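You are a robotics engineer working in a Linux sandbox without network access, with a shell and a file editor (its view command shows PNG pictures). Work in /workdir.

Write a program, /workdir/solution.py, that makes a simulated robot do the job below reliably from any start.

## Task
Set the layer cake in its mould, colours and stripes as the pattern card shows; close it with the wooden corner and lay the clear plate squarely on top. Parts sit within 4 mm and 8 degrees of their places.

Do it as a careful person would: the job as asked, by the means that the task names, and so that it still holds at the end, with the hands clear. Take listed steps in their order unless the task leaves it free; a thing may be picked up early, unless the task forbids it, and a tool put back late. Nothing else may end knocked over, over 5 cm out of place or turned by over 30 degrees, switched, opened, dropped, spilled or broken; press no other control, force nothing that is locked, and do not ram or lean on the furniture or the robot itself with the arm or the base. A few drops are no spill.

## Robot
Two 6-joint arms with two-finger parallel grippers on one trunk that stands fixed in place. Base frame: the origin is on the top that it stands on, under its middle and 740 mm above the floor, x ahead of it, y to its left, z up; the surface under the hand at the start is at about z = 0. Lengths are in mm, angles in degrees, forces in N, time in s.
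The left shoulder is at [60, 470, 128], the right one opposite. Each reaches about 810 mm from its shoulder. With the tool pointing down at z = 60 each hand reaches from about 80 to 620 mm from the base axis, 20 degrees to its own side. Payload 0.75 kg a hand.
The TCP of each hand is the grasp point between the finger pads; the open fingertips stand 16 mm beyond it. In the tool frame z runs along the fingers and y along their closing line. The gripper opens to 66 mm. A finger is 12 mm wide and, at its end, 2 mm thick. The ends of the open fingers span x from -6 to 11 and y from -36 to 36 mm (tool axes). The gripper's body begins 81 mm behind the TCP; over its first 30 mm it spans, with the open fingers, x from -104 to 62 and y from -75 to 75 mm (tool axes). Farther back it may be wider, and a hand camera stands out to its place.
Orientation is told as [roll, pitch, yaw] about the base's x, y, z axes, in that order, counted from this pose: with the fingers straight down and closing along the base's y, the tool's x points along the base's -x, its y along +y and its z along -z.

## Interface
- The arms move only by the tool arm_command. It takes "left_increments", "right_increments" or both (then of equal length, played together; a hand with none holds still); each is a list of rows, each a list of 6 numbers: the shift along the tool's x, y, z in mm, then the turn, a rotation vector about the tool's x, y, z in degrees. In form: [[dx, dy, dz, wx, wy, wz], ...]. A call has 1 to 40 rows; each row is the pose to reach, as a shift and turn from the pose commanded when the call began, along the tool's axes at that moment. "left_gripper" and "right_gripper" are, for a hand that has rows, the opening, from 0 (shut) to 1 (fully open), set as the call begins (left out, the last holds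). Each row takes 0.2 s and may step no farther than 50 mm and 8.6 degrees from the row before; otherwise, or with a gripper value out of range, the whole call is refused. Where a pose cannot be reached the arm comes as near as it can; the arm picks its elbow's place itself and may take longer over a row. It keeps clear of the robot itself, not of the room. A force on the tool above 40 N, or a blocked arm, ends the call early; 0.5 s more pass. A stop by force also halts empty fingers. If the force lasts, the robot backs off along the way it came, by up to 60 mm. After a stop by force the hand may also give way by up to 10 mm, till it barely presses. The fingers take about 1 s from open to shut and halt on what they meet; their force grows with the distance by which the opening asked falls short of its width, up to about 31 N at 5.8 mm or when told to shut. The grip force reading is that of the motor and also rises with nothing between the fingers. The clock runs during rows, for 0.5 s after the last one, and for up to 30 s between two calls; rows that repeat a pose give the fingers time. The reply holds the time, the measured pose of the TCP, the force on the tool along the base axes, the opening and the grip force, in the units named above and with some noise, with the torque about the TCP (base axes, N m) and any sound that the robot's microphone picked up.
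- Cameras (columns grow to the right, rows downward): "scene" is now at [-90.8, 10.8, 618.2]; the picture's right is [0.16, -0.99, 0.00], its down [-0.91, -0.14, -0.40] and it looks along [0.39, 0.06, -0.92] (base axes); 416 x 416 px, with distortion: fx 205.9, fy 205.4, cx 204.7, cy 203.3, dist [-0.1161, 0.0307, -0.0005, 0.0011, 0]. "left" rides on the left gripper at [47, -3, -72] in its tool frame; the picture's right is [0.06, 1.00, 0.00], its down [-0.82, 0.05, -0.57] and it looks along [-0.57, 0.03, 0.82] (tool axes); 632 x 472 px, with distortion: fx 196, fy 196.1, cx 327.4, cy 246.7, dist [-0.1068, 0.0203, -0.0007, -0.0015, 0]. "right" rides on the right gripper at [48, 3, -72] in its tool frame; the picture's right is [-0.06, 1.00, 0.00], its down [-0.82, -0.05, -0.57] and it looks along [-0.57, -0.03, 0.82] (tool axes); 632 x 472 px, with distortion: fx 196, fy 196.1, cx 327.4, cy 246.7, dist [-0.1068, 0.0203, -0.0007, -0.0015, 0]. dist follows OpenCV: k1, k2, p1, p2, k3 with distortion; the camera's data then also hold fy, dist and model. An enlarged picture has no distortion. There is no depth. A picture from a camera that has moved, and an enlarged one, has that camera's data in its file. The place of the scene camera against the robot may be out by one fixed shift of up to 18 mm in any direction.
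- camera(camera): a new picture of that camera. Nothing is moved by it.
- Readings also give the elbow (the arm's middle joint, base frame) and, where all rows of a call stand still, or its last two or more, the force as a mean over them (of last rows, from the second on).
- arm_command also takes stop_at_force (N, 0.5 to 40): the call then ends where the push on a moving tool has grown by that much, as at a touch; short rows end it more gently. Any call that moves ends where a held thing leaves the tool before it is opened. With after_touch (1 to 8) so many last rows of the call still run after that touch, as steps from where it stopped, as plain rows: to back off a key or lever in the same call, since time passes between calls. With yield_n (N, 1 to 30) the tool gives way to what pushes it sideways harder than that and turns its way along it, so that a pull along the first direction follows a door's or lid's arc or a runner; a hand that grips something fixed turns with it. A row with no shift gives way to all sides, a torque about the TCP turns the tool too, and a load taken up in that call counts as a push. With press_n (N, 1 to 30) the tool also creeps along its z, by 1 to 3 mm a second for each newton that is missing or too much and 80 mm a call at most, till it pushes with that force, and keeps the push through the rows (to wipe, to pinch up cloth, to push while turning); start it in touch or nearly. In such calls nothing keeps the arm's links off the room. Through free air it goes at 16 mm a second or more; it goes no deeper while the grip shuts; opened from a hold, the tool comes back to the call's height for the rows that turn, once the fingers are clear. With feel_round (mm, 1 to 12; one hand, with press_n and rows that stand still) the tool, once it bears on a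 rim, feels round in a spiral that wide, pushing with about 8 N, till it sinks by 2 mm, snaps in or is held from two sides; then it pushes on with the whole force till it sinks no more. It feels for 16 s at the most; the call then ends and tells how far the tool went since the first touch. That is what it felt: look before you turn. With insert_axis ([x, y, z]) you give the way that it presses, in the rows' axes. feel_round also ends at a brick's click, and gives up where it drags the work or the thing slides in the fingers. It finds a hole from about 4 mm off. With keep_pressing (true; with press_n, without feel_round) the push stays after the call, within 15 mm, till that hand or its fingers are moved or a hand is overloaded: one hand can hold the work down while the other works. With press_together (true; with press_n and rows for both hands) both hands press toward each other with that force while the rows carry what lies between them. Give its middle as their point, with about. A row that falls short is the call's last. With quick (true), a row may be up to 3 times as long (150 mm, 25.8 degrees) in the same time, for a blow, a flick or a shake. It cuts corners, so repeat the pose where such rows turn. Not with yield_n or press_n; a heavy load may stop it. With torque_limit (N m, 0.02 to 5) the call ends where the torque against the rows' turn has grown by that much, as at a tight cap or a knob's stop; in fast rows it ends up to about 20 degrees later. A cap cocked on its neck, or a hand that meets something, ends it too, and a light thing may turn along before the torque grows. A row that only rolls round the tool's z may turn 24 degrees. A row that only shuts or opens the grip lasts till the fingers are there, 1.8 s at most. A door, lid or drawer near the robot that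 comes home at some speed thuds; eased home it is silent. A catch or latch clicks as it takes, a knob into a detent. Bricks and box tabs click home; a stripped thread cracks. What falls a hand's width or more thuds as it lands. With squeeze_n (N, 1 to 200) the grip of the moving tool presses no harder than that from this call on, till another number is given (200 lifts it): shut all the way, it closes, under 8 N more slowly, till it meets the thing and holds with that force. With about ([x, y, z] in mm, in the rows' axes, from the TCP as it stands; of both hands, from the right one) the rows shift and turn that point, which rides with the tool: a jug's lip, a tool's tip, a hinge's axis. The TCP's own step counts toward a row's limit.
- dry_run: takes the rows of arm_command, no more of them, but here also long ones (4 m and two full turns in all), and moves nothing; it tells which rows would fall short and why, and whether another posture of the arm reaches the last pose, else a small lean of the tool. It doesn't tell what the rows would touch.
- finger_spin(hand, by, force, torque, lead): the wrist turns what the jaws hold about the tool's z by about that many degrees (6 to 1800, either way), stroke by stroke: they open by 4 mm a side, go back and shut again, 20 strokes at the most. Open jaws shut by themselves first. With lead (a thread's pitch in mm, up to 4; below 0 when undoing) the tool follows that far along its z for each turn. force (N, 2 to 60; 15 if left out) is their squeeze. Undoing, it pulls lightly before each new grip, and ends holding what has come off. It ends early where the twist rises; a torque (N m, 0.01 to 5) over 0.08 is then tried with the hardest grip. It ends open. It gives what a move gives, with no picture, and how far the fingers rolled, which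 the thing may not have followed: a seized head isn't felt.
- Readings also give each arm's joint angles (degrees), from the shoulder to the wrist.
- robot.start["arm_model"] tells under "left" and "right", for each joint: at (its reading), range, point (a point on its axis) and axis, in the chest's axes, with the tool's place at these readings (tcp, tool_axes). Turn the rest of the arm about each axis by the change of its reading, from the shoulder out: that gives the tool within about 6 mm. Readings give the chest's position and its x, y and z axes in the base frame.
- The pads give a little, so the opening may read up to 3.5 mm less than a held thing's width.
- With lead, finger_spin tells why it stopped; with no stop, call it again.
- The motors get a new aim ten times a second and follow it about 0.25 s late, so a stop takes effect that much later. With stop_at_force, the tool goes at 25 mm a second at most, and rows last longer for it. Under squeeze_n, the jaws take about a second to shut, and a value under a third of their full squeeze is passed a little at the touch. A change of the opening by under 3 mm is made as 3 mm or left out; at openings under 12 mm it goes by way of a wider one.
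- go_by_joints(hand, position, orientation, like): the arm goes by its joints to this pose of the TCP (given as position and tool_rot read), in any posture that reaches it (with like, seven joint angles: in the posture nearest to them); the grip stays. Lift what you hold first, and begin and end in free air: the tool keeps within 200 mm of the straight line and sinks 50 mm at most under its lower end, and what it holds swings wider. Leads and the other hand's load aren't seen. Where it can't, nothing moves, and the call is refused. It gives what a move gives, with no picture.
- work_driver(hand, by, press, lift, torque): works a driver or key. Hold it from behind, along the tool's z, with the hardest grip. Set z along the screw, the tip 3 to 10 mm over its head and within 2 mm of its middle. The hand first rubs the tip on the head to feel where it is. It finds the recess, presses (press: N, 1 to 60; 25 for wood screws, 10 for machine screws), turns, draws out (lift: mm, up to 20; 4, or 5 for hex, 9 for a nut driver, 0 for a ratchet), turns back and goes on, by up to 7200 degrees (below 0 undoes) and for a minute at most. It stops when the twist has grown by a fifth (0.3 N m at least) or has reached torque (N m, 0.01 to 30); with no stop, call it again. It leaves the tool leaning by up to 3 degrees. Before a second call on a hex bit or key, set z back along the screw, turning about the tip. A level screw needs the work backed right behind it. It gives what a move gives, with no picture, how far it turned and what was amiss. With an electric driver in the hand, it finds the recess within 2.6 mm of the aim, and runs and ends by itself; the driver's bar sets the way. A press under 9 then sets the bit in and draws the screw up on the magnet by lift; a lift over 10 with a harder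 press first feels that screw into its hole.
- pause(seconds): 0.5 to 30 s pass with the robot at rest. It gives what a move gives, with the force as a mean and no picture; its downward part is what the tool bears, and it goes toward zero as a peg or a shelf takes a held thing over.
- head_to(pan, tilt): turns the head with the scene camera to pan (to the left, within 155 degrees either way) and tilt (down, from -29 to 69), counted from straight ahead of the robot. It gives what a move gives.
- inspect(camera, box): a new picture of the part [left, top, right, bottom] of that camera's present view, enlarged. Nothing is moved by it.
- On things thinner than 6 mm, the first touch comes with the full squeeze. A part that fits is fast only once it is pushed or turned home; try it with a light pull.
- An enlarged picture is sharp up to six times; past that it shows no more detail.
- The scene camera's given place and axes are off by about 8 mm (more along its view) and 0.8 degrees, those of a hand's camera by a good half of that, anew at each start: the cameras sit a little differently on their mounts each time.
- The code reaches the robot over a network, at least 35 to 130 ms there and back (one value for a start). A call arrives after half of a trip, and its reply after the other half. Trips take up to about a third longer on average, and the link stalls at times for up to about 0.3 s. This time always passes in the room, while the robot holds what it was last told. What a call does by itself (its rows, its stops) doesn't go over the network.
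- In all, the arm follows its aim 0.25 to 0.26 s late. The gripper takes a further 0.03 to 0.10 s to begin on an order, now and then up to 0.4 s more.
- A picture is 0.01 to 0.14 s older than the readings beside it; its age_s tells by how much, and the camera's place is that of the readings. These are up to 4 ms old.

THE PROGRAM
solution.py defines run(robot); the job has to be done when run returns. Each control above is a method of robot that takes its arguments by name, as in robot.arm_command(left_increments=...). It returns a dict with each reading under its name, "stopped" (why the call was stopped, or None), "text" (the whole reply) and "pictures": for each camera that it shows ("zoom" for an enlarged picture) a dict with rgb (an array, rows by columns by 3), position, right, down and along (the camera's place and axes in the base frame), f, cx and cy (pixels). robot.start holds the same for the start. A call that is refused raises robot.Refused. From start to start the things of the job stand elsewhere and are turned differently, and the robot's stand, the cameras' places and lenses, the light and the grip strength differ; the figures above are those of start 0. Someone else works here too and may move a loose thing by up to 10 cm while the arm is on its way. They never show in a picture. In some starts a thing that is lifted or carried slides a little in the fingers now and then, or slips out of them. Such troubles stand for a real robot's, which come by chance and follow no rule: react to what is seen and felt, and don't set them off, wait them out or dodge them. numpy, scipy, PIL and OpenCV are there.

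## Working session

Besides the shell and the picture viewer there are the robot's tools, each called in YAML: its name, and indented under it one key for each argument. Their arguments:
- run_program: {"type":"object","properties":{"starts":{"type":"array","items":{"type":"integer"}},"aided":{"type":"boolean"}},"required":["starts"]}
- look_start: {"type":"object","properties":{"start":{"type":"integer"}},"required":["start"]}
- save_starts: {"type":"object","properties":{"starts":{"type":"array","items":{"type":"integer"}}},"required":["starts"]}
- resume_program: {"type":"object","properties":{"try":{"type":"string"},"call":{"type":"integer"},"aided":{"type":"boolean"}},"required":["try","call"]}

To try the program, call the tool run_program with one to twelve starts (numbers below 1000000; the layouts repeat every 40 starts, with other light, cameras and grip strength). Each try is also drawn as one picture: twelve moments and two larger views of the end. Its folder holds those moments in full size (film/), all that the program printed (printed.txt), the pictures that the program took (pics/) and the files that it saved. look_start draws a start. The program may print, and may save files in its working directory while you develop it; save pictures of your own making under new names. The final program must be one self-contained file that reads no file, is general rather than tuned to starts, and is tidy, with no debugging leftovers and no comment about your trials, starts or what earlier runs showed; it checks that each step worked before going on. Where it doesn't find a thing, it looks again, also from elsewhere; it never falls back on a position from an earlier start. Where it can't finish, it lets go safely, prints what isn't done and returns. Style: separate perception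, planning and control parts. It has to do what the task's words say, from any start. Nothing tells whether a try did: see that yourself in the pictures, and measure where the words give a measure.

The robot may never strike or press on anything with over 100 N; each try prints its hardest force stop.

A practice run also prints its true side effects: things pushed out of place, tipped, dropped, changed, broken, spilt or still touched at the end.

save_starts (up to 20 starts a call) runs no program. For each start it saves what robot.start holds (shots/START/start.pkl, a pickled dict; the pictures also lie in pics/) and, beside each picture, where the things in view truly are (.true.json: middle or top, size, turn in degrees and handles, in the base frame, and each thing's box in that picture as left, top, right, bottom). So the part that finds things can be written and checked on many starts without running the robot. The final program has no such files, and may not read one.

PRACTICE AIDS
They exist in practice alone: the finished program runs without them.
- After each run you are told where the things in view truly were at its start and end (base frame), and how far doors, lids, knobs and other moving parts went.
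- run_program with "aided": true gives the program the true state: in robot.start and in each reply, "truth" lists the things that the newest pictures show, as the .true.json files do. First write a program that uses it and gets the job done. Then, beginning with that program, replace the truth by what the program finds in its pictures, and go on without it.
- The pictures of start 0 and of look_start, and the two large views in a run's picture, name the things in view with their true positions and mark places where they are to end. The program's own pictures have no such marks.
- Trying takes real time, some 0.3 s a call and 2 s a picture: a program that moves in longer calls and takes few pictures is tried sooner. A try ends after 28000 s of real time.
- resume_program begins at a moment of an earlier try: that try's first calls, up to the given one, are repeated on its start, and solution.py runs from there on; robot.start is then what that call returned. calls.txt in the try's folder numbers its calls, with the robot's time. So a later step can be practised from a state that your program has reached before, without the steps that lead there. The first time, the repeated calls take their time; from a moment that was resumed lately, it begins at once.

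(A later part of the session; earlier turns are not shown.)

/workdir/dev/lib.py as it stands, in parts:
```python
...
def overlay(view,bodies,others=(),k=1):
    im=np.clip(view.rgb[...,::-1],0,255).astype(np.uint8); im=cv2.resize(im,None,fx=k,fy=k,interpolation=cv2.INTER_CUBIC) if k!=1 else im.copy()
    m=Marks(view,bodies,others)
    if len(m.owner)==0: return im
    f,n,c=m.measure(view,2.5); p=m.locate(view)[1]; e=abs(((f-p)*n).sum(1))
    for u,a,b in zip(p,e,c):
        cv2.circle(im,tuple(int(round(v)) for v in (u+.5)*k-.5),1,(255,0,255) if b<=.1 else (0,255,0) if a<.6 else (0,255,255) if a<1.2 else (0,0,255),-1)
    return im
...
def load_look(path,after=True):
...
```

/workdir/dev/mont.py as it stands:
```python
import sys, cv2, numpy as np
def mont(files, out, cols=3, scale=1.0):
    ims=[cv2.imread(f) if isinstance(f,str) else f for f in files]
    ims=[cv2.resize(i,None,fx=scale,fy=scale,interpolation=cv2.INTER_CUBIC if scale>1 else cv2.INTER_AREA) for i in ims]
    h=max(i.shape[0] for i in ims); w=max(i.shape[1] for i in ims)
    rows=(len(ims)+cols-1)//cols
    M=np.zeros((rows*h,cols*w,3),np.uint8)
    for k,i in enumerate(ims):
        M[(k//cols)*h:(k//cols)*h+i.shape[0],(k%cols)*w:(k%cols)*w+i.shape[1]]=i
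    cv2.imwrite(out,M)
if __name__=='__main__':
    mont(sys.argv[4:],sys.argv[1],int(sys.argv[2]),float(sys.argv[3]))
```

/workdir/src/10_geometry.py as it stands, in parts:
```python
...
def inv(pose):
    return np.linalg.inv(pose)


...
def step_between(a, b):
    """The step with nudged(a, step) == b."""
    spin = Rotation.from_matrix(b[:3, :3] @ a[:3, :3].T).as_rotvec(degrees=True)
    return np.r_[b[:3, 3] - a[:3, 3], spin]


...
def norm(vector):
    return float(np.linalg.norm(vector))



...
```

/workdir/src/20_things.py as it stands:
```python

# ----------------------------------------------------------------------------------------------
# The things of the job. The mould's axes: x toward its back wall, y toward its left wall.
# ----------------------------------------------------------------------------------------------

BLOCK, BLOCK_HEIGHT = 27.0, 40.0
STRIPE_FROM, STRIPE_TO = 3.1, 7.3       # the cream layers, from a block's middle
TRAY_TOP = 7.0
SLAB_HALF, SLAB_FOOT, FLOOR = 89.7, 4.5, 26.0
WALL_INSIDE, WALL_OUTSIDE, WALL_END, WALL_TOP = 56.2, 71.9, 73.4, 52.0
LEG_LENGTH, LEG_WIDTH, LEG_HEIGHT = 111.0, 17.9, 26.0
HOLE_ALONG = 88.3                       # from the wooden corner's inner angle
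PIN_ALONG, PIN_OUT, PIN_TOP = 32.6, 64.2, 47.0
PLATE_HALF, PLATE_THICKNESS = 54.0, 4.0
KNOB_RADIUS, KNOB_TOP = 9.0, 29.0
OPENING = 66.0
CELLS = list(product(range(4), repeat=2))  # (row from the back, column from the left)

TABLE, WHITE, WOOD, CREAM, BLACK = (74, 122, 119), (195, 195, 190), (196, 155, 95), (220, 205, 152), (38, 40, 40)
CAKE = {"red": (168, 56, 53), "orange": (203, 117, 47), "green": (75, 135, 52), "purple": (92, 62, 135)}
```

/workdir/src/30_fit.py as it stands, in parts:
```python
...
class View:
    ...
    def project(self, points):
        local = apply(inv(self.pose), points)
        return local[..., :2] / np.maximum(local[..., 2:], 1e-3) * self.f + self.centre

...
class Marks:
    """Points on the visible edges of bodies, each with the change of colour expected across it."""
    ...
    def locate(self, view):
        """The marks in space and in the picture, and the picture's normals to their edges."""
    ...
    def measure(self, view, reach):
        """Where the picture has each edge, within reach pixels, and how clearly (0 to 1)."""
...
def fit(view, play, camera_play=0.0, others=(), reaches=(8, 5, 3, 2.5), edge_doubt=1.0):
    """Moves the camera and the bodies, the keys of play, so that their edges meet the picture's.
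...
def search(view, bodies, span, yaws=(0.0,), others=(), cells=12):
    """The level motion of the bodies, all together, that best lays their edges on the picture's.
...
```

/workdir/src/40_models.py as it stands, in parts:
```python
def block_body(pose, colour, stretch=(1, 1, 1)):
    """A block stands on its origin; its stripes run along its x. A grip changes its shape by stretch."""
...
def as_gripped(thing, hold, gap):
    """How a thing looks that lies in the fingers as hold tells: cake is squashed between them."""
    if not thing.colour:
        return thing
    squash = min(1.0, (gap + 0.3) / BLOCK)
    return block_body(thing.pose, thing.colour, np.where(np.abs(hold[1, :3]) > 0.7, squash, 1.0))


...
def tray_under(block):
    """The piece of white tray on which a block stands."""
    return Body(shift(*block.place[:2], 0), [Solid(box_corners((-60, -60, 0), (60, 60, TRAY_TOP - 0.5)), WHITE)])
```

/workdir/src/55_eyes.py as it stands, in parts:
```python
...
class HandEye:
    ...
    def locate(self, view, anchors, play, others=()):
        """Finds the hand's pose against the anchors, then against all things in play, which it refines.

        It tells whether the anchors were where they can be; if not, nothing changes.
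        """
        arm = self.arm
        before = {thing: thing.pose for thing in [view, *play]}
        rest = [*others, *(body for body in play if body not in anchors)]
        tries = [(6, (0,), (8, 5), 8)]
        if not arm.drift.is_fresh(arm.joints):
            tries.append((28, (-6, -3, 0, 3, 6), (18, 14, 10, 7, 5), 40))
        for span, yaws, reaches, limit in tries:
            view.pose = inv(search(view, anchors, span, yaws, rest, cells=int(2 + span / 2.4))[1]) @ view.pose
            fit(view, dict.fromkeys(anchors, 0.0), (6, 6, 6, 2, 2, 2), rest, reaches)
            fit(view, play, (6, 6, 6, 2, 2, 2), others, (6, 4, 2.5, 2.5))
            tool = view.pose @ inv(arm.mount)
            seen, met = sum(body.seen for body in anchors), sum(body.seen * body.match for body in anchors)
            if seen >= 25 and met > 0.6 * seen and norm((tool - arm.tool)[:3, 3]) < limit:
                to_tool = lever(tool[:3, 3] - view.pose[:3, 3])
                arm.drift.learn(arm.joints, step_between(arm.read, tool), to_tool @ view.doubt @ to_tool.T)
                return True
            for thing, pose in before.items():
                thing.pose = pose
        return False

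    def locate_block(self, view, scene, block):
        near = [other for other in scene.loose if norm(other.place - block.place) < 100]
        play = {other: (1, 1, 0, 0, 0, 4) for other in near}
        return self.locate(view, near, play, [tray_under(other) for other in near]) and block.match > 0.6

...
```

```bash
cd /workdir && cat src/70_arm.py src/80_job.py dev/debug.py dev/lib.py dev/build.sh
```

```text
# ----------------------------------------------------------------------------------------------
# Control, part 1: moving a soft arm exactly
# ----------------------------------------------------------------------------------------------

class Drift:
    """The step from where a tool is read to where it truly is, learnt from its camera's pictures."""

    def __init__(self, chain):
        self.chain = chain
        self.state = np.zeros(self.causes(chain.rest).shape[1])
        self.spread = np.eye(len(self.state))
        self.latest, self.remainder = np.full(6, 1000.0), np.zeros(6)

    def causes(self, joints):
        """The steps that bent joints, a shifted map and a shifted camera would each make."""
        pose, jacobian = self.chain.forward(joints)
        place = pose[:3, 3] - (250, 0, 50)
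        return np.hstack([jacobian * (1.3, 1.3, 1.3, 2.5, 2.5, 2.5), jacobian * (joints - self.chain.rest) * 0.007,
                          lever(place) * (7, 7, 2, 0.2, 0.2, 1), np.eye(6, 2) * place[:2] * 0.012,
                          np.kron(np.eye(2), pose[:3, :3]) * (3, 3, 3, 0.5, 0.5, 0.5)])

    def at(self, joints):
        nearness = np.exp(-(norm(joints - self.latest) / 45) ** 4)
        return self.causes(joints) @ self.state + nearness * self.remainder

    def is_fresh(self, joints):
        """Whether the latest picture was taken near this posture."""
        return norm(joints - self.latest) < 25

    def learn(self, joints, step, doubt):
        causes = self.causes(joints)
        noise = 4 * doubt + np.diag([2.0, 2.0, 2.0, 0.5, 0.5, 0.5]) ** 2
        weight = np.linalg.inv(causes @ self.spread @ causes.T + noise)
        surprise = step - causes @ self.state
        gain = self.spread @ causes.T @ weight / max(1.0, surprise @ weight @ surprise / 30)
        self.state += gain @ surprise
        self.spread -= gain @ causes @ self.spread
        self.latest, self.remainder = joints, step - causes @ self.state


class Friction:
    """How far each joint comes to rest from its command: it sags, and it trails in either way."""

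    def __init__(self):
        self.learnt = np.zeros((2, 6))

    def lag(self, way, radius):
        """way tells for each joint how it moves, from -1 through 0 (it is to stay) to 1."""
        out = (radius - 400) / 100
        sag = np.array([0.0, 0.84 + 0.265 * out, 0.53 + 0.035 * out, 0.0, -0.05, 0.0])
        trail = np.array([0.14, 0.65 + 0.165 * out, 0.34 - 0.035 * out, 0.16, 0.18, 0.135])
        return sag - way * trail + (self.learnt[0] * (1 - way) + self.learnt[1] * (1 + way)) / 2

    def learn(self, way, miss):
        self.learnt += 0.15 * np.clip(miss, -0.3, 0.3) * np.array([way == -1, way == 1])


class Arm:
    """One arm. Goals are true poses of the point between its fingertips, with the tool's axes."""

    def __init__(self, robot, side):
        self.robot, self.side = robot, side
        self.chain = Chain(robot.start["arm_model"][side], robot.start["chest position"])
        self.drift, self.friction = Drift(self.chain), Friction()
        self.mount = inv(self.chain.tool) @ camera_pose(robot.start["pictures"][side])
        self.fingers = shift(z=16)
        self.aim = self.held = self.hold = None
        self.note(robot.start)

    def note(self, reply):
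        self.read = shift(*reply[self.side + "_position"])
        self.read[:3, :3] = Rotation.from_euler("xyz", reply[self.side + "_tool_rot"], degrees=True).as_matrix()
        self.read = self.read @ DOWN
        self.all_joints = list(reply[self.side + "_joint angles"])
        rounded = np.array(self.all_joints)[self.chain.turning]
        exact = self.chain.solve(self.read, rounded)
        self.joints = rounded if exact is None else exact
        self.gap = reply[self.side + "_finger_gap"]

    @property
    def tool(self):
        return nudged(self.read, self.drift.at(self.joints))

    @property
    def tip(self):
        return self.tool @ self.fingers

    def posture(self, goal, seed=None):
        """The joint angles, as read, that put the fingertips at the goal, or None."""
        tool = goal @ inv(self.fingers)
        joints = self.chain.solve(nudged(tool, -self.drift.at(self.joints)), seed)
        for _ in range(2):
            if joints is not None:
                joints = self.chain.solve(nudged(tool, -self.drift.at(joints)), joints)
        return joints

    def anchor(self):
        """Makes the commanded pose a known one, at which the arm stays where it is."""
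        self.aim = self.chain.forward(self.joints - self.friction.lag(np.zeros(6), self.chain.radius(self.read)))[0]
        angles = Rotation.from_matrix((self.aim @ DOWN)[:3, :3]).as_euler("xyz", degrees=True)
        self.note(self.robot.go_by_joints(hand=self.side, position=self.aim[:3, 3].tolist(),
                                          orientation=angles.tolist(), like=self.all_joints))

    def rows(self, aims):
        steps = [step_between(np.eye(4), inv(self.aim) @ aim) for aim in aims]
        return {self.side + "_increments": [step.tolist() for step in steps]}

    def play(self, aims, gap=None, squeeze=None):
        options = {} if gap is None else {self.side + "_gripper": float(np.clip(gap / OPENING, 0, 1))}
        if squeeze:
            options["squeeze_n"] = squeeze
        reply = self.robot.arm_command(**self.rows(aims), **options)
        self.aim = aims[-1]
        self.note(reply)
        short = [key for key in reply if key.startswith(self.side + " hand")]
        if reply["stopped"] or short:
            self.aim = None
            raise Trouble(f"the {self.side} arm was stopped: {reply['stopped'] or short[0]}")

    def course(self, goals, speed):
        """The joint angles, row by row, for straight and softly begun moves through the goals."""
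        course = [self.joints]
        for goal in goals:
            first, last = course[-1], self.posture(goal, course[-1])
            if last is None or self.chain.room(last) < 1:
                raise Trouble(f"the {self.side} arm can't reach {goal[:3, 3].round()}")
            ends = np.array([(self.chain.forward(joints)[0] @ self.fingers)[:3, 3] for joints in (first, last)])
            spin = np.abs(last - first).max() + abs(last[0] - first[0])
            count = int(np.ceil(max(norm(ends[1] - ends[0]) / (0.2 * speed), spin / 4.5, 2)))
            for part in np.arange(1, count) / count:
                part = part * part * (3 - 2 * part)
                between = first + part * (last - first)
                pose = self.chain.forward(between)[0]
                pose[:3, 3] = ends[0] + part * (ends[1] - ends[0])
                joints = self.chain.solve(pose @ inv(self.fingers), between)
                course.append(between if joints is None else joints)
            course.append(last)
        return course

    def move(self, *goals, speed=110.0, gap=None):
        if self.aim is None:
            self.anchor()
        course = self.course(goals, speed)
        way, aims = np.zeros(6), []
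        for before, joints in zip(course, course[1:]):
            way = np.clip(way + (joints - before) / (0.025, 0.025, 0.04, 0.08, 0.08, 0.2), -1, 1)
            lag = self.friction.lag(way, self.chain.radius(self.chain.forward(joints)[0]))
            aims.append(self.chain.forward(joints - lag)[0])
        while aims:
            count = next((k for k, aim in enumerate(aims[:40]) if norm(step_between(self.aim, aim)[3:]) > 150), 40)
            self.play(aims[:count], gap)
            aims = aims[count:]
        self.friction.learn(way, self.joints - course[-1])

    def settle(self, goal, within=0.4, beyond=0.0, tries=6):
        """Goes to the goal till the point so far beyond the fingertips is within that of its place."""
        for _ in range(tries):
            self.move(goal, speed=40.0)
            if norm((self.tip - goal)[:3] @ (0, 0, beyond, 1)) <= within:
                return

    def grip(self, gap, squeeze=None, rows=1):
        if self.aim is None:
            self.anchor()
        self.play([self.aim] * rows, gap, squeeze)


# ----------------------------------------------------------------------------------------------
# Control, part 2: the steps of the job
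# ----------------------------------------------------------------------------------------------

class Job:
    def __init__(self, robot):
        self.arms = [Arm(robot, side) for side in ("left", "right")]
        self.eyes = {arm: HandEye(robot, arm) for arm in self.arms}
        self.head = HeadEye(robot)
        self.scene = Scene()

    def park(self, arm):
        """Takes a hand up and to its side, out of the other hand's way and of the scene camera's view."""
        goal = shift(230, 470 if arm.side == "left" else -470, 190) @ DOWN
        if norm(arm.tip[:3, 3] - goal[:3, 3]) > 40:
            arm.move(raised(arm.tip, max(0.0, 115 - arm.tip[2, 3])), goal, speed=160)

    def make_room(self, arm):
        for other in self.arms:
            if other is not arm:
                self.park(other)

    def prepare(self):
        for arm in self.arms:
            self.park(arm)
            for gap in (60, 45, 30):
                arm.grip(gap)
                if self.eyes[arm].find_fingers():
                    break
            else:
                raise Trouble(f"the {arm.side} fingers can't be made out")
        scene = self.scene
        for attempt in range(3):
            view = self.head.view(attempt)
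            masks = colour_masks(view)
            scene.pattern, scene.mould = read_card(masks), find_mould(view, masks)
            scene.corner, scene.plate = find_corner(view, masks, scene.mould), find_knob(view, masks)
            scene.loose = find_blocks(view, masks)
            if scene.pattern and scene.mould and scene.corner and scene.plate and len(scene.loose) >= len(CELLS):
                self.head.calibrate(view, scene)
                scene.backdrop = find_backdrop(view, masks)
                return
        raise Trouble("the card, the mould or some of the parts can't be found")

    def look_at_block(self, arm, block):
        eye = self.eyes[arm]
        if not eye.locate_block(eye.view(), self.scene, block):
            raise Trouble(f"the {block.colour} block isn't where it was")

    def look_at_mould(self, arm, fresh=None):
        eye = self.eyes[arm]
        view = eye.view()
        if not eye.locate_mould(view, self.scene, fresh):
            raise Trouble("the mould isn't where it was")
        if arm.held and not eye.check_hold(view, self.scene.set_in_mould()):
            raise Trouble("what was carried isn't in the fingers")

    def pick_block(self, transfer):
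        arm, block, grasp = transfer.arm, transfer.block, transfer.grasp
        rise = CARRY_HEIGHT - block.place[2]
        arm.move(raised(block.pose @ grasp, rise), gap=BLOCK + 18, speed=160)
        self.look_at_block(arm, block)
        arm.move(raised(block.pose @ grasp, GRIP_DEPTH + 12))
        self.look_at_block(arm, block)
        arm.move(raised(block.pose @ grasp, 4), speed=50)
        self.look_at_block(arm, block)
        arm.settle(block.pose @ grasp, within=1.0)
        arm.grip(0, squeeze=3.0, rows=3)
        if not BLOCK - 4 < arm.gap < BLOCK + 2:
            raise Trouble(f"the {block.colour} block wasn't gripped")
        self.scene.loose.remove(block)
        arm.held, arm.hold = block, inv(arm.tip) @ block.pose
        arm.move(raised(arm.tip, rise), speed=70)

    def set_block(self, transfer, cell):
        arm, block, setting, scene = transfer.arm, transfer.block, transfer.setting, self.scene
        turned = setting.heading - 90 * round(yaw_of(transfer.grasp @ DOWN) / 90)

        def tip_for(height, aside=0.0):
            foot = shift(*resting_place(scene, cell) - aside, FLOOR + height) @ leaning(setting) @ turn(z=turned)
            return scene.mould.pose @ foot @ inv(arm.hold)

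        arm.move(tip_for(CARRY_HEIGHT - FLOOR, 4))
        self.look_at_mould(arm)
        arm.move(tip_for(BLOCK_HEIGHT + 6, 4), speed=50)
        self.look_at_mould(arm)
        arm.move(tip_for(BLOCK_HEIGHT + 4, 4), tip_for(5, 3.5), speed=50)
        self.look_at_mould(arm)
        arm.move(tip_for(2.5, 1.5), speed=40)
        self.look_at_mould(arm)
        for _ in range(10):
            arm.move(tip_for(1.3), speed=40)
            miss = apply(inv(scene.mould.pose) @ arm.tip @ arm.hold, (0, 0, 0)) - apply(
                inv(scene.mould.pose) @ tip_for(1.3) @ arm.hold, (0, 0, 0))
            if np.abs(miss[:2]).max() < 0.35 and abs(miss[2]) < 1.0:
                break
        self.look_at_mould(arm)
        arm.grip(BLOCK + 4.5, rows=2)
        arm.held = None
        block.pose = scene.mould.pose @ flat(*resting_place(scene, cell), FLOOR, turned)
        scene.cake[cell] = block
        arm.move(raised(arm.tip, 18), speed=25)
        arm.move(raised(arm.tip, 30), gap=OPENING)
        self.look_at_mould(arm, fresh=block)
        measured = scene.in_mould(block)
        block.pose = scene.mould.pose @ flat(*measured[:2, 3], FLOOR, yaw_of(measured))
        arm.move(raised(arm.tip, 10))

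    def lay_cake(self):
        for cell in CELLS:
            transfer = plan_transfer(self.arms, self.scene, cell)
            self.make_room(transfer.arm)
            self.pick_block(transfer)
            self.set_block(transfer, cell)


def run(robot):
    job = Job(robot)
    try:
        job.prepare()
        job.lay_cake()
    except Trouble as trouble:
        print(f"Not done: {trouble}.")


# ---- development hooks ----
import pickle, os, time, traceback
np.set_printoptions(suppress=True, precision=2, linewidth=250)
_L = open('log.txt', 'w'); _N = [0]; _CLOCK = [0.0]; _KEYS = set()
def log(*a): print(f'{_CLOCK[0]:6.1f}', *a, file=_L); _L.flush()
def _overlay(view, bodies, others=()):
    im = np.clip(view.rgb[..., ::-1], 0, 255).astype(np.uint8)
    try:
        m = Marks(view, bodies, others)
        f, n, c = m.measure(view, 2.5); p = m.locate(view)[1]; e = abs(((f - p) * n).sum(1))
        for u, a, b in zip(p, e, c):
            cv2.circle(im, tuple(int(round(v)) for v in u), 1, (255, 0, 255) if b <= .1 else (0, 255, 0) if a < .6 else (0, 255, 255) if a < 1.2 else (0, 0, 255), -1)
    except Exception: pass
    return im
def _state(bodies): return [(getattr(b, 'colour', None), len(b.solids), len(b.edges), b.pose.copy()) for b in bodies]
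_note = Arm.note
def note(self, reply):
    _CLOCK[0] = reply['clock']; _note(self, reply); self.force = reply[self.side + '_force']; self.gf = reply[self.side + '_grasp_force']
    for k in reply:
        if not k.startswith(('left_', 'right_', 'left joints', 'right joints', 'chest', 'head', 'pictures', 'text', 'clock', 'stopped', 'arm_model')): log('KEY', k, reply[k])
    if reply['stopped']: log('STOPPED', reply['stopped'])
Arm.note = note
_view = HandEye.view
def view(self):
    v = _view(self); _N[0] += 1; v.n = _N[0]; v.believed = v.pose.copy(); return v
HandEye.view = view
_locate = HandEye.locate
def locate(self, view, anchors, play, *a, **k):
    t = time.process_time(); tip = self.arm.tip
    dump = dict(rgb=np.clip(view.rgb, 0, 255).astype(np.uint8), f=view.f, centre=view.centre, pose=view.pose.copy(), bodies=_state(play), anchors=[b in anchors for b in play], riders=_state(view.carried()), gap=self.arm.gap)
    ok = _locate(self, view, anchors, play, *a, **k)
    os.makedirs('looks', exist_ok=True); dump['after'] = (view.pose.copy(), _state(play)); pickle.dump(dump, open(f'looks/{view.n:03d}.pkl', 'wb'))
    cv2.imwrite(f'looks/{view.n:03d}.jpg', _overlay(view, list(play), a[0] if a else ()))
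    n = sum(b.seen for b in anchors)
    log(f' look {view.n} {self.arm.side[0]} ok={int(ok)} m={sum(b.seen * b.match for b in anchors) / max(n, 1):.2f}/{n:.0f} tip', self.arm.tip[:3, 3].round(1), 'corr', step_between(tip, self.arm.tip), f't={time.process_time() - t:.1f}')
    return ok
HandEye.locate = locate
_hold = HandEye.check_hold
def check_hold(self, view, others, *a, **k):
    h = self.arm.hold; ok = _hold(self, view, others, *a, **k); held = view.held
    r = dict(view.riders); del view.riders[held]; cv2.imwrite(f'looks/{view.n:03d}h.jpg', _overlay(view, [held], others)); view.riders = r
    log(f'   hold ok={int(ok)} m={held.match:.2f}/{held.seen:.0f} change', step_between(h, self.arm.hold), 'gap', self.arm.gap, self.arm.gf)
    return ok
HandEye.check_hold = check_hold
_plan = plan_transfer
def plan_transfer(arms, scene, cell, *a):
    t = time.process_time(); r = _plan(arms, scene, cell, *a)
    log('PLAN', cell, r.arm.side, r.block.colour, r.block.place.round(), 'pickyaw', round(yaw_of(r.block.pose @ r.grasp @ DOWN)), tuple(r.setting)[:3], round(r.cost, 1), f't={time.process_time() - t:.1f}')
    return r
_grip = Arm.grip
def grip(self, gap, *a, **k):
    job = _JOB[0]
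    if self.held and gap > 0 and job.scene.mould:
        p = inv(job.scene.mould.pose) @ self.tip @ self.hold; log('  release at', p[:3, 3], 'lean', round(lean_of(p), 1), 'yaw', round(wrap(yaw_of(p), 90), 1))
    _grip(self, gap, *a, **k); log('  grip', gap, '->', self.gap, self.gf)
    if gap == 0 and job.scene.loose:
        e = job.eyes[self]; v = e.view(); near = [b for b in job.scene.loose if norm(b.place - self.tip[:3, 3]) < 110]
        pickle.dump(dict(rgb=np.clip(v.rgb, 0, 255).astype(np.uint8), f=v.f, centre=v.centre, pose=v.pose.copy(), bodies=_state(near), riders=_state(v.carried()), gap=self.gap, after=(v.pose.copy(), _state(near))), open(f'looks/{v.n:03d}g.pkl', 'wb'))
Arm.grip = grip
def _cake(job):
    for r in range(4):
        o = []
        for c in range(4):
            if (r, c) in job.scene.cake:
                p = job.scene.in_mould(job.scene.cake[r, c]); d = p[:2, 3] - cell_place((r, c)); o.append(f'({d[0]:5.1f},{d[1]:5.1f},{wrap(yaw_of(p), 90):5.1f})')
        if o: log('   cake', *o)
_lm = HandEye.locate_mould
def locate_mould(self, view, scene, fresh=None):
    ok = _lm(self, view, scene, fresh)
    if fresh:
        p = scene.in_mould(fresh); log('  SET', p[:3, 3], 'lean', round(lean_of(p), 1), 'yaw', round(wrap(yaw_of(p), 90), 1), f'm={fresh.match:.2f}/{fresh.seen:.0f}')
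    return ok
HandEye.locate_mould = locate_mould
_JOB = [None]; _init = Job.__init__
def init(self, robot): _JOB[0] = self; _init(self, robot)
Job.__init__ = init
_tinit = Trouble.__init__
def tinit(self, *a): log('TROUBLE', *a); _tinit(self, *a)
Trouble.__init__ = tinit
_run = run
def run(robot):
    try: _run(robot)
    finally:
        job = _JOB[0]
        if job.scene.mould: _cake(job)
        for a in job.arms: log(a.side, 'fingers', a.fingers[:3, 3], 'learnt', a.friction.learnt.ravel())
import glob, json, pickle, sys, os
for _f in sorted(glob.glob('/workdir/src/*.py')):
    exec(compile(open(_f).read(),_f,'exec'))
np.set_printoptions(suppress=True,linewidth=200,precision=2)
sys.path.insert(0,'/workdir/dev')
from mont import mont
def loadpic(f):
    f=f.replace('.png',''); d=json.load(open(f+'.json')); d['rgb']=cv2.imread(f+'.png')[...,::-1].copy(); return d
def overlay(view,bodies,others=(),k=1):
    im=np.clip(view.rgb[...,::-1],0,255).astype(np.uint8); im=cv2.resize(im,None,fx=k,fy=k,interpolation=cv2.INTER_CUBIC) if k!=1 else im.copy()
    m=Marks(view,bodies,others)
    if len(m.owner)==0: return im
    f,n,c=m.measure(view,2.5); p=m.locate(view)[1]; e=abs(((f-p)*n).sum(1))
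    for u,a,b in zip(p,e,c):
        cv2.circle(im,tuple(int(round(v)) for v in (u+.5)*k-.5),1,(255,0,255) if b<=.1 else (0,255,0) if a<.6 else (0,255,255) if a<1.2 else (0,0,255),-1)
    return im
def plot(panels,out,cols,w=310,h=260):
    ims=[]
    for title,series in panels:
        im=np.full((h,w,3),255,np.uint8); series=[np.asarray(s,float) for s in series]
        ys=np.concatenate([s if s.ndim==1 else s[:,1] for s in series]); lo,hi=ys.min(),ys.max()+1e-9
        xs=np.concatenate([np.arange(len(s)) if s.ndim==1 else s[:,0] for s in series]); xl,xh=xs.min(),xs.max()+1e-9
        for s,c in zip(series,[(200,80,0),(0,0,220),(0,150,0),(0,140,220),(150,0,150),(0,0,0)]*3):
            x,y=(np.arange(len(s)),s) if s.ndim==1 else s.T
            p=np.c_[10+(x-xl)/(xh-xl)*(w-20),h-15-(y-lo)/(hi-lo)*(h-40)].astype(np.int32)
            if s.ndim==1: cv2.polylines(im,[p],False,c,1,cv2.LINE_AA)
            for u in p: cv2.circle(im,tuple(u.tolist()),2,c,-1)
        cv2.putText(im,f'{title} y[{lo:.2f},{hi:.2f}] x[{xl:.1f},{xh:.1f}]',(4,14),0,.42,(0,0,0),1,cv2.LINE_AA); cv2.rectangle(im,(0,0),(w-1,h-1),(150,150,150))
        ims.append(im)
    mont(ims,out,cols,1)
def undist(p,k=1):
    K=np.array([[p['f'],0,p['cx']],[0,p['fy'],p['cy']],[0,0,1]]); K2=K.copy(); K2[1,1]=p['f']; K2[:2]*=k
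    h,w=p['rgb'].shape[:2]; m=cv2.initUndistortRectifyMap(K,np.array(p['dist']),None,K2,(w*k,h*k),cv2.CV_32FC1)
    return dict(p,rgb=cv2.remap(p['rgb'],*m,cv2.INTER_CUBIC),f=K2[0,0],cx=K2[0,2],cy=K2[1,2])
def mkbody(st,gap=27):
    colour,ns,ne,pose=st[:4]
    if colour: return block_body(pose.copy(),colour)
    if ns==4 and ne==8: return fingers_body(pose.copy(),gap+.5)
    if ne==72: return knob_body(pose.copy())
    if ne==18: return corner_body(pose.copy())
    return mould_body(pose.copy())
def load_look(path,after=True):
    d=pickle.load(open(path,'rb')); P=d['pose']
    v=View(dict(rgb=d['rgb'],f=d['f'],cx=d['centre'][0],cy=d['centre'][1],position=P[:3,3],right=P[:3,0],down=P[:3,1],along=P[:3,2]))
    R=[mkbody(s,d['gap']) for s in d['riders']]
    for r in R: v.carry(r)
    if after: v.pose=d['after'][0].copy(); v.carried()
    B=[mkbody(s) for s in (d['after'][1] if after else d['bodies'])]
    return v,B,R,d
cd /workdir; cat src/*.py dev/debug.py "$@" > solution.py; python -m pyflakes solution.py 2>/dev/null | head; python -c "compile(open('solution.py').read(),'s','exec')"
```

```bash
cd /workdir && ls runs/013_start8 runs/013_start8/looks runs/013_start9/looks && python dev/mont.py view/a.png 2 1 runs/013_start8/looks/003.jpg runs/013_start9/looks/005.jpg
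```

```text
runs/013_start8:
calls.txt
film
film.png
log.txt
looks
pics
printed.txt
solution.py

runs/013_start8/looks:
003.jpg
003.pkl

runs/013_start9/looks:
003.jpg
003.pkl
004.jpg
004.pkl
005.jpg
005.pkl
006g.pkl
```

View /workdir/view/a.png

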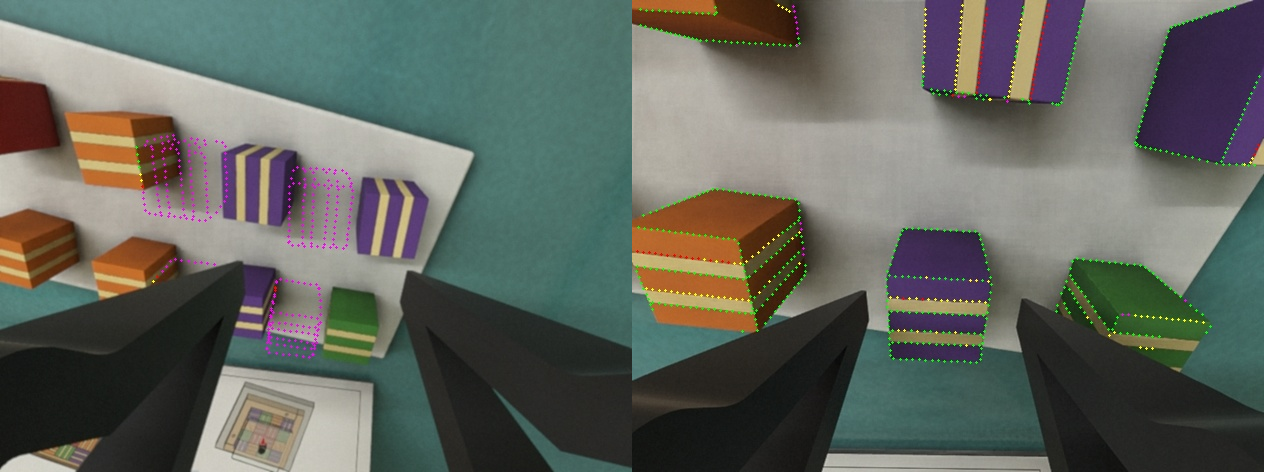

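```bash
cd /workdir && cat dev/t3.py; cat > dev/t4.py <<'EOF'
from lib import *
v,B,R,d=load_look('/workdir/runs/013_start9/looks/006g.pkl')
print(d['gap'],[ (b.colour,b.place) for b in B])
tip=R[0].pose
k=np.argmin([norm(b.place-tip[:3,3]) for b in B]); blk=B[k]; oth=[b for b in B if b is not blk]
fit(v,{b:0.0 for b in oth},(3,3,3,1,1,1),[blk]+[tray_under(b) for b in B],(6,4,2.5,2.5))
print([b.match for b in oth])
hold=inv(tip)@blk.pose
for bul in (1.0,1.02,1.04,1.06,1.08):
  for sq in (0.3,0.8,1.5):
    s=np.where(np.abs(hold[1,:3])>0.7,(d['gap']+sq)/27,bul)
    b=block_body(blk.pose.copy(),blk.colour,s)
    fit(v,{b:(2,2,2,4,4,4)},others=oth+[tray_under(blk)],reaches=(10,7,4,2.5,2.5))
    print(bul,sq,round(b.match,2),step_between(blk.pose,b.pose))
b=as_gripped(blk,hold,d['gap'])
cv2.imwrite('/workdir/view/a.png',overlay(v,[b]+oth,[tray_under(blk)],2))
EOF
cd dev && python t4.py
```

```text
exec(open('/workdir/dev/lib.py').read())
from scipy.optimize import minimize
ims=[]
for f in ['012_start7/looks/006','012_start7/looks/010','012_start9/looks/006','012_start9/looks/010','012_start9/looks/015','012_start9/looks/024']:
    v,B,R,d=load_look(f'runs/{f}.pkl'); fing,held=R; del v.riders[held]
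    rel=inv(fing.pose)@held.pose; ax=int(abs(rel[1,1])>.7)
    start=fing.pose@shift(z=29)@inv(DOWN)@turn(z=round(yaw_of(DOWN@rel)/90)*90)
    res=[]
    for w in np.arange(22.5,27.1,.5):
      for o in (1,1.03,1.06):
        st=[o,o,o]; st[ax]=w/27; b=block_body(start.copy(),held.colour,st); fit(v,{b:(2,2,2,4,4,4)},others=B,reaches=(12,10,7,4,2.5,2.5))
        m=Marks(v,[b],B); fo,n,c=m.measure(v,2.5); e=((fo-m.locate(v)[1])*n).sum(1); res.append((np.mean(np.where(c>.1,np.minimum(e*e,1.5),1.5)),w,o,b))
    res.sort(key=lambda r:r[0]); b=res[0][3]
    print(f,d['gap'],ax,[(round(r[0],2),float(r[1]),r[2]) for r in res[:3]],round(b.match,2),step_between(inv(fing.pose)@start,inv(fing.pose)@b.pose))
    ims.append(overlay(v.around(b.corners(),25),[b],B,k=2))
mont(ims,'view/a.png',6,1)
22.9 [('green', array([334.22, 337.49,   7.  ])), ('orange', array([308.29, 213.33,   7.  ])), ('orange', array([243.25, 227.06,   7.  ])), ('purple', array([269.44, 351.21,   7.  ])), ('purple', array([256.41, 289.43,   7.  ])), ('purple', array([321.23, 275.64,   7.  ]))]
[0.9906496405601501, 0.9043065309524536, 0.9308314919471741, 0.9822215437889099, 0.6722689270973206]
1.0 0.3 0.91 [ 0.07 -0.47  0.27 -0.2  -0.21 -0.15]
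1.0 0.8 0.96 [ 0.4  -0.45 -0.73 -0.13  0.56 -0.15]
1.0 1.5 0.8 [ 0.36 -0.05 -0.56 -0.12  0.46 -0.17]
1.02 0.3 0.83 [-0.4  -0.51 -0.57 -0.21  0.92 -0.37]
1.02 0.8 0.99 [ 0.74 -0.45 -1.57 -0.09  0.34 -0.16]
1.02 1.5 0.96 [ 2.09 -0.5  -3.06 -0.14  0.03 -0.15]
1.04 0.3 0.86 [-1.07 -0.09 -1.16  0.44  2.12 -0.25]
1.04 0.8 0.92 [ 0.24 -0.24 -2.19  0.22  1.24 -0.19]
1.04 1.5 0.97 [ 2.01 -0.46 -3.92 -0.05  0.57 -0.12]
1.06 0.3 0.82 [-1.81  0.19 -1.68  0.85  3.34 -0.29]
1.06 0.8 0.88 [-0.56  0.18 -2.66  0.8   2.48 -0.04]
1.06 1.5 0.95 [ 1.68 -0.26 -4.47  0.25  1.05 -0.12]
1.08 0.3 0.8 [-2.22 -0.12 -2.45  0.46  4.31 -0.74]
1.08 0.8 0.88 [-1.21  0.48 -3.22  1.21  3.61  0.03]
1.08 1.5 0.9 [ 0.83  0.18 -4.85  0.85  2.23 -0.06]
```

```bash
cd /workdir && cat > dev/t5.py <<'EOF'
from lib import *
rows=[]
for f in sorted(glob.glob('/workdir/runs/012_start*/looks/0??.pkl'))+sorted(glob.glob('/workdir/runs/013_start9/looks/0??.pkl')):
    v,B,R,d=load_look(f)
    if not all(b.colour for b in B): continue
    T=[tray_under(b) for b in B]
    fit(v,{b:(1,1,0,0,0,4) for b in B},(3,3,3,1,1,1),T,(4,2.5,2.5))
    if min(b.match for b in B if b.seen>20)<.6: continue
    m=Marks(v,B,T); fo,n,c=m.measure(v,2.5); P,p,_=m.locate(v); e=((fo-p)*n).sum(1)
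    poses=np.array([b.pose for b in B])[m.owner]
    y=m.local[:,1]; stripe=np.abs(y)<10; stripe&=np.abs(m.along[:,1])<.5
    dy=((v.project(P+poses[:,:3,1]*np.sign(y)[:,None]*.1)-p)*n).sum(1)*10
    for k in np.flatnonzero(stripe&(c>.5)&(abs(dy)>1)): rows.append((abs(y[k]),e[k]*np.sign(dy[k]),abs(dy[k]),abs(m.local[k,2]-40)<.01))
rows=np.array(rows)
for y in (3.1,7.3):
  for top in (0,1):
    for lo,hi in ((1,2),(2,3),(3,4),(4,9)):
        s=rows[(abs(rows[:,0]-y)<.01)&(rows[:,2]>=lo)&(rows[:,2]<hi)&(rows[:,3]==top)]
        if len(s): print(y,top,lo,hi,len(s),'px',np.median(s[:,1]).round(2),'mm',np.median(s[:,1]/s[:,2]).round(2))
EOF
cd dev && python t5.py
```

```text
3.1 0 1 2 138 px 0.11 mm 0.07
3.1 0 2 3 204 px 0.37 mm 0.15
3.1 0 3 4 39 px 0.47 mm 0.15
3.1 1 1 2 85 px 0.08 mm 0.05
3.1 1 2 3 683 px 0.37 mm 0.15
3.1 1 3 4 435 px 0.49 mm 0.14
3.1 1 4 9 281 px 0.8 mm 0.14
7.3 0 1 2 127 px -0.18 mm -0.1
7.3 0 2 3 199 px -0.45 mm -0.19
7.3 0 3 4 53 px -0.76 mm -0.23
7.3 0 4 9 13 px -0.75 mm -0.17
7.3 1 1 2 95 px -0.26 mm -0.14
7.3 1 2 3 657 px -0.53 mm -0.21
7.3 1 3 4 423 px -0.89 mm -0.27
7.3 1 4 9 312 px -1.35 mm -0.29
```

```bash
cd /workdir && python - <<'EOF'
import re
def sub(f,a,b):
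    s=open(f).read(); assert a in s,(f,a); open(f,'w').write(s.replace(a,b))
sub('src/20_things.py','3.1, 7.3       #','3.24, 7.02     #')
sub('src/40_models.py','(gap + 0.3) / BLOCK','(gap + 0.55) / BLOCK')
sub('src/55_eyes.py','tries.append((28, (-6, -3, 0, 3, 6), (18, 14, 10, 7, 5), 40))','tries += [(28, (-6, -3, 0, 3, 6), (18, 14, 10, 7, 5), 40), (60, (-6, -3, 0, 3, 6), (24, 18, 14, 10, 7, 5), 70)]')
sub('src/55_eyes.py','norm(other.place - block.place) < 100]','norm(other.place - block.place) < 140]')
sub('src/80_job.py','squeeze=3.0','squeeze=2.5')
sub('src/80_job.py','BLOCK - 4 < arm.gap','BLOCK - 7 < arm.gap')
EOF
cat > dev/t6.py <<'EOF'
from lib import *
import time
v,B,R,d=load_look('/workdir/runs/013_start8/looks/003.pkl',after=False)
T=[tray_under(b) for b in B]; p0=v.pose.copy()
for span,reaches in ((28,(18, 14, 10, 7, 5)),(60,(24,18, 14, 10, 7, 5))):
    v.pose=p0.copy(); t=time.time()
    s,m=search(v,B,span,(-6,-3,0,3,6),T,cells=int(2+span/2.4)); v.pose=inv(m)@v.pose
    fit(v,dict.fromkeys(B,0.0),(6,6,6,2,2,2),T,reaches)
    fit(v,{b:(1,1,0,0,0,4) for b in B},(6,6,6,2,2,2),T,(6,4,2.5,2.5))
    print(span,s,[round(b.match,2) for b in B],step_between(p0,v.pose),time.time()-t)
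EOF
cd dev && python t6.py; cd .. && sh dev/build.sh
```

```text
28 0.33621498942375183 [0.29, 0.49, 0.39, 0.46] [-0.15 -9.71  1.29 -4.8   0.46  0.74] 0.26824331283569336
60 0.6774980425834656 [1.0, 0.96, 0.97, 0.9] [  0.31 -18.05   0.93  -5.38   0.69   0.4 ] 0.6134111881256104
```

run_program:
  starts: [8,9]

```text
start 8: the program ran to its end; ended at 631 s after 502 calls; force stops 0; side effects: none; picture: runs/014_start8/film.png
truly, at the start (base frame, mm): cake mould middle [223.0, 44.0, 26.0], turned -86.0 degrees; striped cake block middle [260.0, 373.0, 27.0], turned -3.0 degrees; striped cake block middle [302.0, -352.0, 27.0], turned -80.0 degrees; striped cake block middle [306.0, 239.0, 27.0], turned -101.0 degrees; striped cake block middle [269.0, 435.0, 27.0], turned 1.0 degrees; striped cake block middle [316.0, 301.0, 27.0], turned -95.0 degrees; striped cake block middle [227.0, -232.0, 27.0], turned -89.0 degrees; striped cake block middle [241.0, 249.0, 27.0], turned -5.0 degrees; striped cake block middle [293.0, -227.0, 27.0], turned 13.0 degrees; striped cake block middle [288.0, -164.0, 27.0], turned -92.0 degrees; striped cake block middle [236.0, -357.0, 27.0], turned -92.0 degrees; striped cake block middle [222.0, -169.0, 27.0], turned 1.0 degrees; striped cake block middle [297.0, -289.0, 27.0], turned -86.0 degrees; striped cake block middle [325.0, 363.0, 27.0], turned -91.0 degrees; striped cake block middle [250.0, 311.0, 27.0], turned -90.0 degrees; striped cake block middle [334.0, 426.0, 27.0], turned -94.0 degrees
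truly, at the end (base frame, mm): cake mould middle [223.0, 44.0, 26.0], turned -86.0 degrees; striped cake block middle [179.0, 83.0, 46.0], turned 4.0 degrees; striped cake block middle [240.0, 4.0, 46.0], turned -87.0 degrees; striped cake block middle [266.0, 33.0, 46.0], turned -86.0 degrees; striped cake block middle [262.0, 89.0, 46.0], turned 94.0 degrees; striped cake block middle [234.0, 87.0, 46.0], turned -176.0 degrees; striped cake block middle [236.0, 60.0, 46.0], turned -86.0 degrees; striped cake block middle [208.0, 58.0, 46.0], turned 4.0 degrees; striped cake block middle [183.0, 29.0, 46.0], turned 4.0 degrees; striped cake block middle [263.0, 60.0, 46.0], turned 4.0 degrees; striped cake block middle [211.0, 31.0, 46.0], turned -86.0 degrees; striped cake block middle [238.0, 31.0, 46.0], turned 3.0 degrees; striped cake block middle [180.0, 56.0, 46.0], turned -86.0 degrees; striped cake block middle [268.0, 5.0, 46.0], turned 3.0 degrees; striped cake block middle [213.0, 4.0, 46.0], turned -176.0 degrees; striped cake block middle [207.0, 85.0, 46.0], turned -86.0 degrees

start 9: the program ran to its end; ended at 115 s after 91 calls; force stops 0; side effects: none; picture: runs/014_start9/film.png
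truly, at the start (base frame, mm): cake mould middle [251.0, -21.0, 26.0], turned -87.0 degrees; striped cake block middle [245.0, 291.0, 27.0], turned -6.0 degrees; striped cake block middle [340.0, -395.0, 27.0], turned -59.0 degrees; striped cake block middle [284.0, 154.0, 27.0], turned -104.0 degrees; striped cake block middle [258.0, 353.0, 27.0], turned -2.0 degrees; striped cake block middle [297.0, 216.0, 27.0], turned -99.0 degrees; striped cake block middle [226.0, -310.0, 27.0], turned -68.0 degrees; striped cake block middle [219.0, 168.0, 27.0], turned -8.0 degrees; striped cake block middle [286.0, -281.0, 27.0], turned 35.0 degrees; striped cake block middle [258.0, -224.0, 27.0], turned -70.0 degrees; striped cake block middle [281.0, -423.0, 27.0], turned -70.0 degrees; striped cake block middle [199.0, -253.0, 27.0], turned 22.0 degrees; striped cake block middle [313.0, -338.0, 27.0], turned -65.0 degrees; striped cake block middle [310.0, 278.0, 27.0], turned -94.0 degrees; striped cake block middle [232.0, 229.0, 27.0], turned -93.0 degrees; striped cake block middle [323.0, 339.0, 27.0], turned -97.0 degrees
truly, at the end (base frame, mm): cake mould middle [251.0, -21.0, 26.0], turned -87.0 degrees; striped cake block middle [245.0, 291.0, 27.0], turned -6.0 degrees; striped cake block middle [340.0, -395.0, 27.0], turned -59.0 degrees; striped cake block middle [284.0, 154.0, 27.0], turned -104.0 degrees; striped cake block middle [258.0, 353.0, 27.0], turned -2.0 degrees; striped cake block middle [297.0, 216.0, 27.0], turned -99.0 degrees; striped cake block middle [226.0, -310.0, 27.0], turned -68.0 degrees; striped cake block middle [219.0, 168.0, 27.0], turned -8.0 degrees; striped cake block middle [286.0, -281.0, 27.0], turned 35.0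 degrees; striped cake block middle [258.0, -224.0, 27.0], turned -70.0 degrees; striped cake block middle [281.0, -423.0, 27.0], turned -70.0 degrees; striped cake block middle [199.0, -253.0, 27.0], turned 22.0 degrees; striped cake block middle [283.0, -337.0, 27.0], turned -64.0 degrees; striped cake block middle [291.0, 24.0, 46.0], turned -87.0 degrees; striped cake block middle [232.0, 229.0, 27.0], turned -93.0 degrees; striped cake block middle [293.0, -5.0, 46.0], turned -177.0 degrees
Not done: the orange block isn't where it was.
```

```bash
cd /workdir && grep -E "PLAN|SET|release|cake|TROUBLE|KEY|STOP|learnt" runs/014_start8/log.txt; tail -12 runs/014_start9/log.txt; ls runs/014_start8/film
```

```text
  16.0 PLAN (0, 0) left purple [269. 420.   7.] pickyaw -2 (90, 0.0, 0) 0.3 t=0.3
  50.2   release at [43.02 41.94 26.48] lean 0.2 yaw -0.1
  54.0   SET [42.38 42.01 25.67] lean 0.3 yaw 0.1 m=0.98/116
  55.1 PLAN (0, 1) right green [ 282. -180.    7.] pickyaw -4 (90, 0.0, -8) 1.0 t=0.7
  99.5   release at [41.82 13.89 26.72] lean 0.1 yaw -0.0
 103.2   SET [41.75 13.59 25.9 ] lean 0.4 yaw 0.3 m=0.98/102
 104.4 PLAN (0, 2) left orange [304. 222.   7.] pickyaw 76 (90, 0.0, 0) 0.7 t=0.7
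 145.7   release at [ 42.56 -13.79  27.28] lean 0.3 yaw -0.1
 150.0   SET [ 42.34 -14.08  26.34] lean 0.5 yaw -0.1 m=0.99/112
 151.2 PLAN (0, 3) left purple [324. 347.   7.] pickyaw -2 (90, 0.0, 0) 0.3 t=0.5
 184.7   release at [ 42.65 -42.1   26.19] lean 0.1 yaw 0.1
 188.5   SET [ 42.21 -42.07  25.95] lean 0.6 yaw 0.6 m=0.92/90
 189.7 PLAN (1, 0) left orange [314. 284.   7.] pickyaw 84 (0, 0.0, 0) 0.5 t=0.5
 217.4   release at [14.82 42.62 27.14] lean 0.2 yaw 0.1
 221.2   SET [15.17 42.46 25.82] lean 0.5 yaw -0.0 m=0.99/104
 222.5 PLAN (1, 1) right red [ 220. -247.    7.] pickyaw 0 (0, 12.0, 0) 4.0 t=0.4
 255.2   release at [14.37 14.8  30.33] lean 12.2 yaw 0.2
 259.1   SET [14.1  15.03 26.2 ] lean 0.3 yaw -0.1 m=0.99/79
 260.3 PLAN (1, 2) right red [ 216. -184.    7.] pickyaw 1 (0, 12.0, 0) 4.0 t=0.2
 289.2   release at [ 15.58 -12.44  30.19] lean 11.9 yaw -0.1
 293.2   SET [ 15.41 -13.6   26.26] lean 0.2 yaw -0.8 m=0.98/108
 294.5 PLAN (1, 3) right green [ 295. -369.    7.] pickyaw 10 (0, 12.0, 0) 4.1 t=0.7
 318.9   release at [ 15.53 -40.84  29.98] lean 11.9 yaw -0.1
 322.8   SET [ 15.59 -40.28  26.04] lean 0.2 yaw -0.6 m=1.00/96
 324.2 PLAN (2, 0) left green [334. 410.   7.] pickyaw -4 (0, 0.0, 0) 0.0 t=0.4
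 362.8   release at [-12.62  42.58  27.15] lean 0.1 yaw 0.3
 366.8   SET [-12.52  41.96  26.22] lean 0.6 yaw -0.2 m=0.99/92
 368.1 PLAN (2, 1) left red [238. 232.   7.] pickyaw -5 (0, 12.0, 0) 4.0 t=0.1
 395.7   release at [-12.91  14.62  30.64] lean 11.9 yaw -0.0
 400.2   SET [-12.9   14.79  26.52] lean 0.3 yaw 0.1 m=0.98/104
 401.7 PLAN (2, 2) right red [ 229. -373.    7.] pickyaw -2 (0, 12.0, 0) 4.0 t=0.0
 435.7   release at [-12.45 -12.87  30.14] lean 12.0 yaw -0.1
 439.8   SET [-12.37 -12.35  26.13] lean 0.1 yaw -0.0 m=0.99/73
 441.2 PLAN (2, 3) left orange [248. 295.   7.] pickyaw -1 (270, 12.0, 0) 4.3 t=0.1
 475.1   release at [-12.55 -40.38  29.95] lean 11.9 yaw 0.4
 479.2   SET [-11.85 -38.88  25.94] lean 0.4 yaw 0.1 m=0.98/90
 480.6 PLAN (3, 0) left purple [259. 358.   7.] pickyaw -3 (0, 0.0, 0) 0.0 t=0.3
 515.5   release at [-39.99  43.34  27.48] lean 0.1 yaw 0.2
 519.6   SET [-39.81  42.32  26.5 ] lean 0.4 yaw -0.1 m=0.98/121
 521.1 PLAN (3, 1) right orange [ 290. -306.    7.] pickyaw 3 (0, 12.0, 0) 4.0 t=0.0
 557.3   release at [-40.29  15.37  30.45] lean 12.1 yaw 0.2
 561.4   SET [-41.1   15.4   26.14] lean 0.1 yaw 0.0 m=0.99/91
 562.9 PLAN (3, 2) right green [ 286. -243.    7.] pickyaw 13 (0, 12.0, 0) 4.1 t=0.0
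 585.6   release at [-40.07 -12.24  29.8 ] lean 12.0 yaw 0.0
 589.8   SET [-40.18 -12.09  26.47] lean 0.2 yaw 0.2 m=1.00/105
 591.4 PLAN (3, 3) right purple [ 224. -310.    7.] pickyaw 12 (90, 12.0, 0) 4.4 t=0.1
 625.5   release at [-40.45 -39.87  30.39] lean 12.0 yaw -0.0
 629.8   SET [-40.55 -40.01  26.36] lean 0.1 yaw -0.1 m=0.99/103
 631.4    cake (  0.1, -0.5,  0.2) ( -0.0, -1.4,  0.3) (  0.4, -2.1, -0.0) (  0.2, -2.1, -0.5)
 631.4    cake (  0.2,  0.4, -0.1) (  0.0,  0.3,  0.1) (  1.0, -0.7, -0.8) (  0.6, -0.2, -0.7)
 631.4    cake ( -0.0,  0.3,  0.0) ( -0.1,  0.7, -0.1) (  0.2,  0.9,  0.2) (  0.7,  1.4,  0.1)
 631.4    cake (  0.1,  0.4, -0.1) ( -1.3,  0.6, -0.2) ( -0.5,  0.9,  0.1) ( -0.6, -0.1, -0.1)
 631.4 left fingers [ 4.9   2.45 14.14] learnt [ 0.14 -0.08 -0.2   0.02  0.1   0.07  0.09  0.01  0.09  0.04  0.18 -0.  ]
 631.4 right fingers [ 2.34  3.7  23.76] learnt [ 0.11 -0.08  0.07 -0.01  0.06  0.18 -0.03  0.05  0.01  0.03  0.    0.02]
  93.9    hold ok=1 m=0.93/105 change [-0.05  0.04 -0.02 -0.07 -0.13 -0.  ] gap 23.8 3.0
  93.9   release at [43.42 13.1  29.89] lean 0.1 yaw 0.0
  95.4   grip 31.5 -> 31.9 0.0
  97.8  look 22 l ok=1 m=0.90/447 tip [303.6  -5.9  94.5] corr [-0.19 -0.54 -2.02 -0.29  0.13 -0.04] t=0.2
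  97.8   SET [42.11 14.29 25.58] lean 0.9 yaw -0.3 m=0.99/82
  99.0 PLAN (0, 2) right orange [ 324. -341.    7.] pickyaw -64 (90, 0.0, 0) 0.7 t=0.6
 112.8  look 23 r ok=1 m=0.96/454 tip [ 332.9 -345.   117.8] corr [ 9.52 -3.59  2.65 -0.13  1.61  0.39] t=0.5
 114.8  look 24 r ok=1 m=0.72/653 tip [ 324.6 -341.4   59.4] corr [-0.06 -0.46  0.43 -0.32 -0.01 -0.02] t=0.2
 114.8 TROUBLE the orange block isn't where it was
 114.8    cake (  0.1, -2.3,  0.2) ( -0.3, -0.7, -0.3)
 114.8 left fingers [-3.95 -0.26 14.18] learnt [-0.03 -0.27  0.17  0.05  0.18  0.04 -0.    0.06 -0.04  0.03 -0.08 -0.1 ]
 114.8 right fingers [ 2.46  0.69 17.67] learnt [ 0.02  0.01  0.02 -0.03  0.04  0.03  0.01  0.   -0.05  0.    0.    0.04]
00_0s.png
01_28s.png
02_64s.png
03_94s.png
04_128s.png
05_177s.png
06_223s.png
07_278s.png
08_348s.png
09_432s.png
10_533s.png
11_631s.png
```

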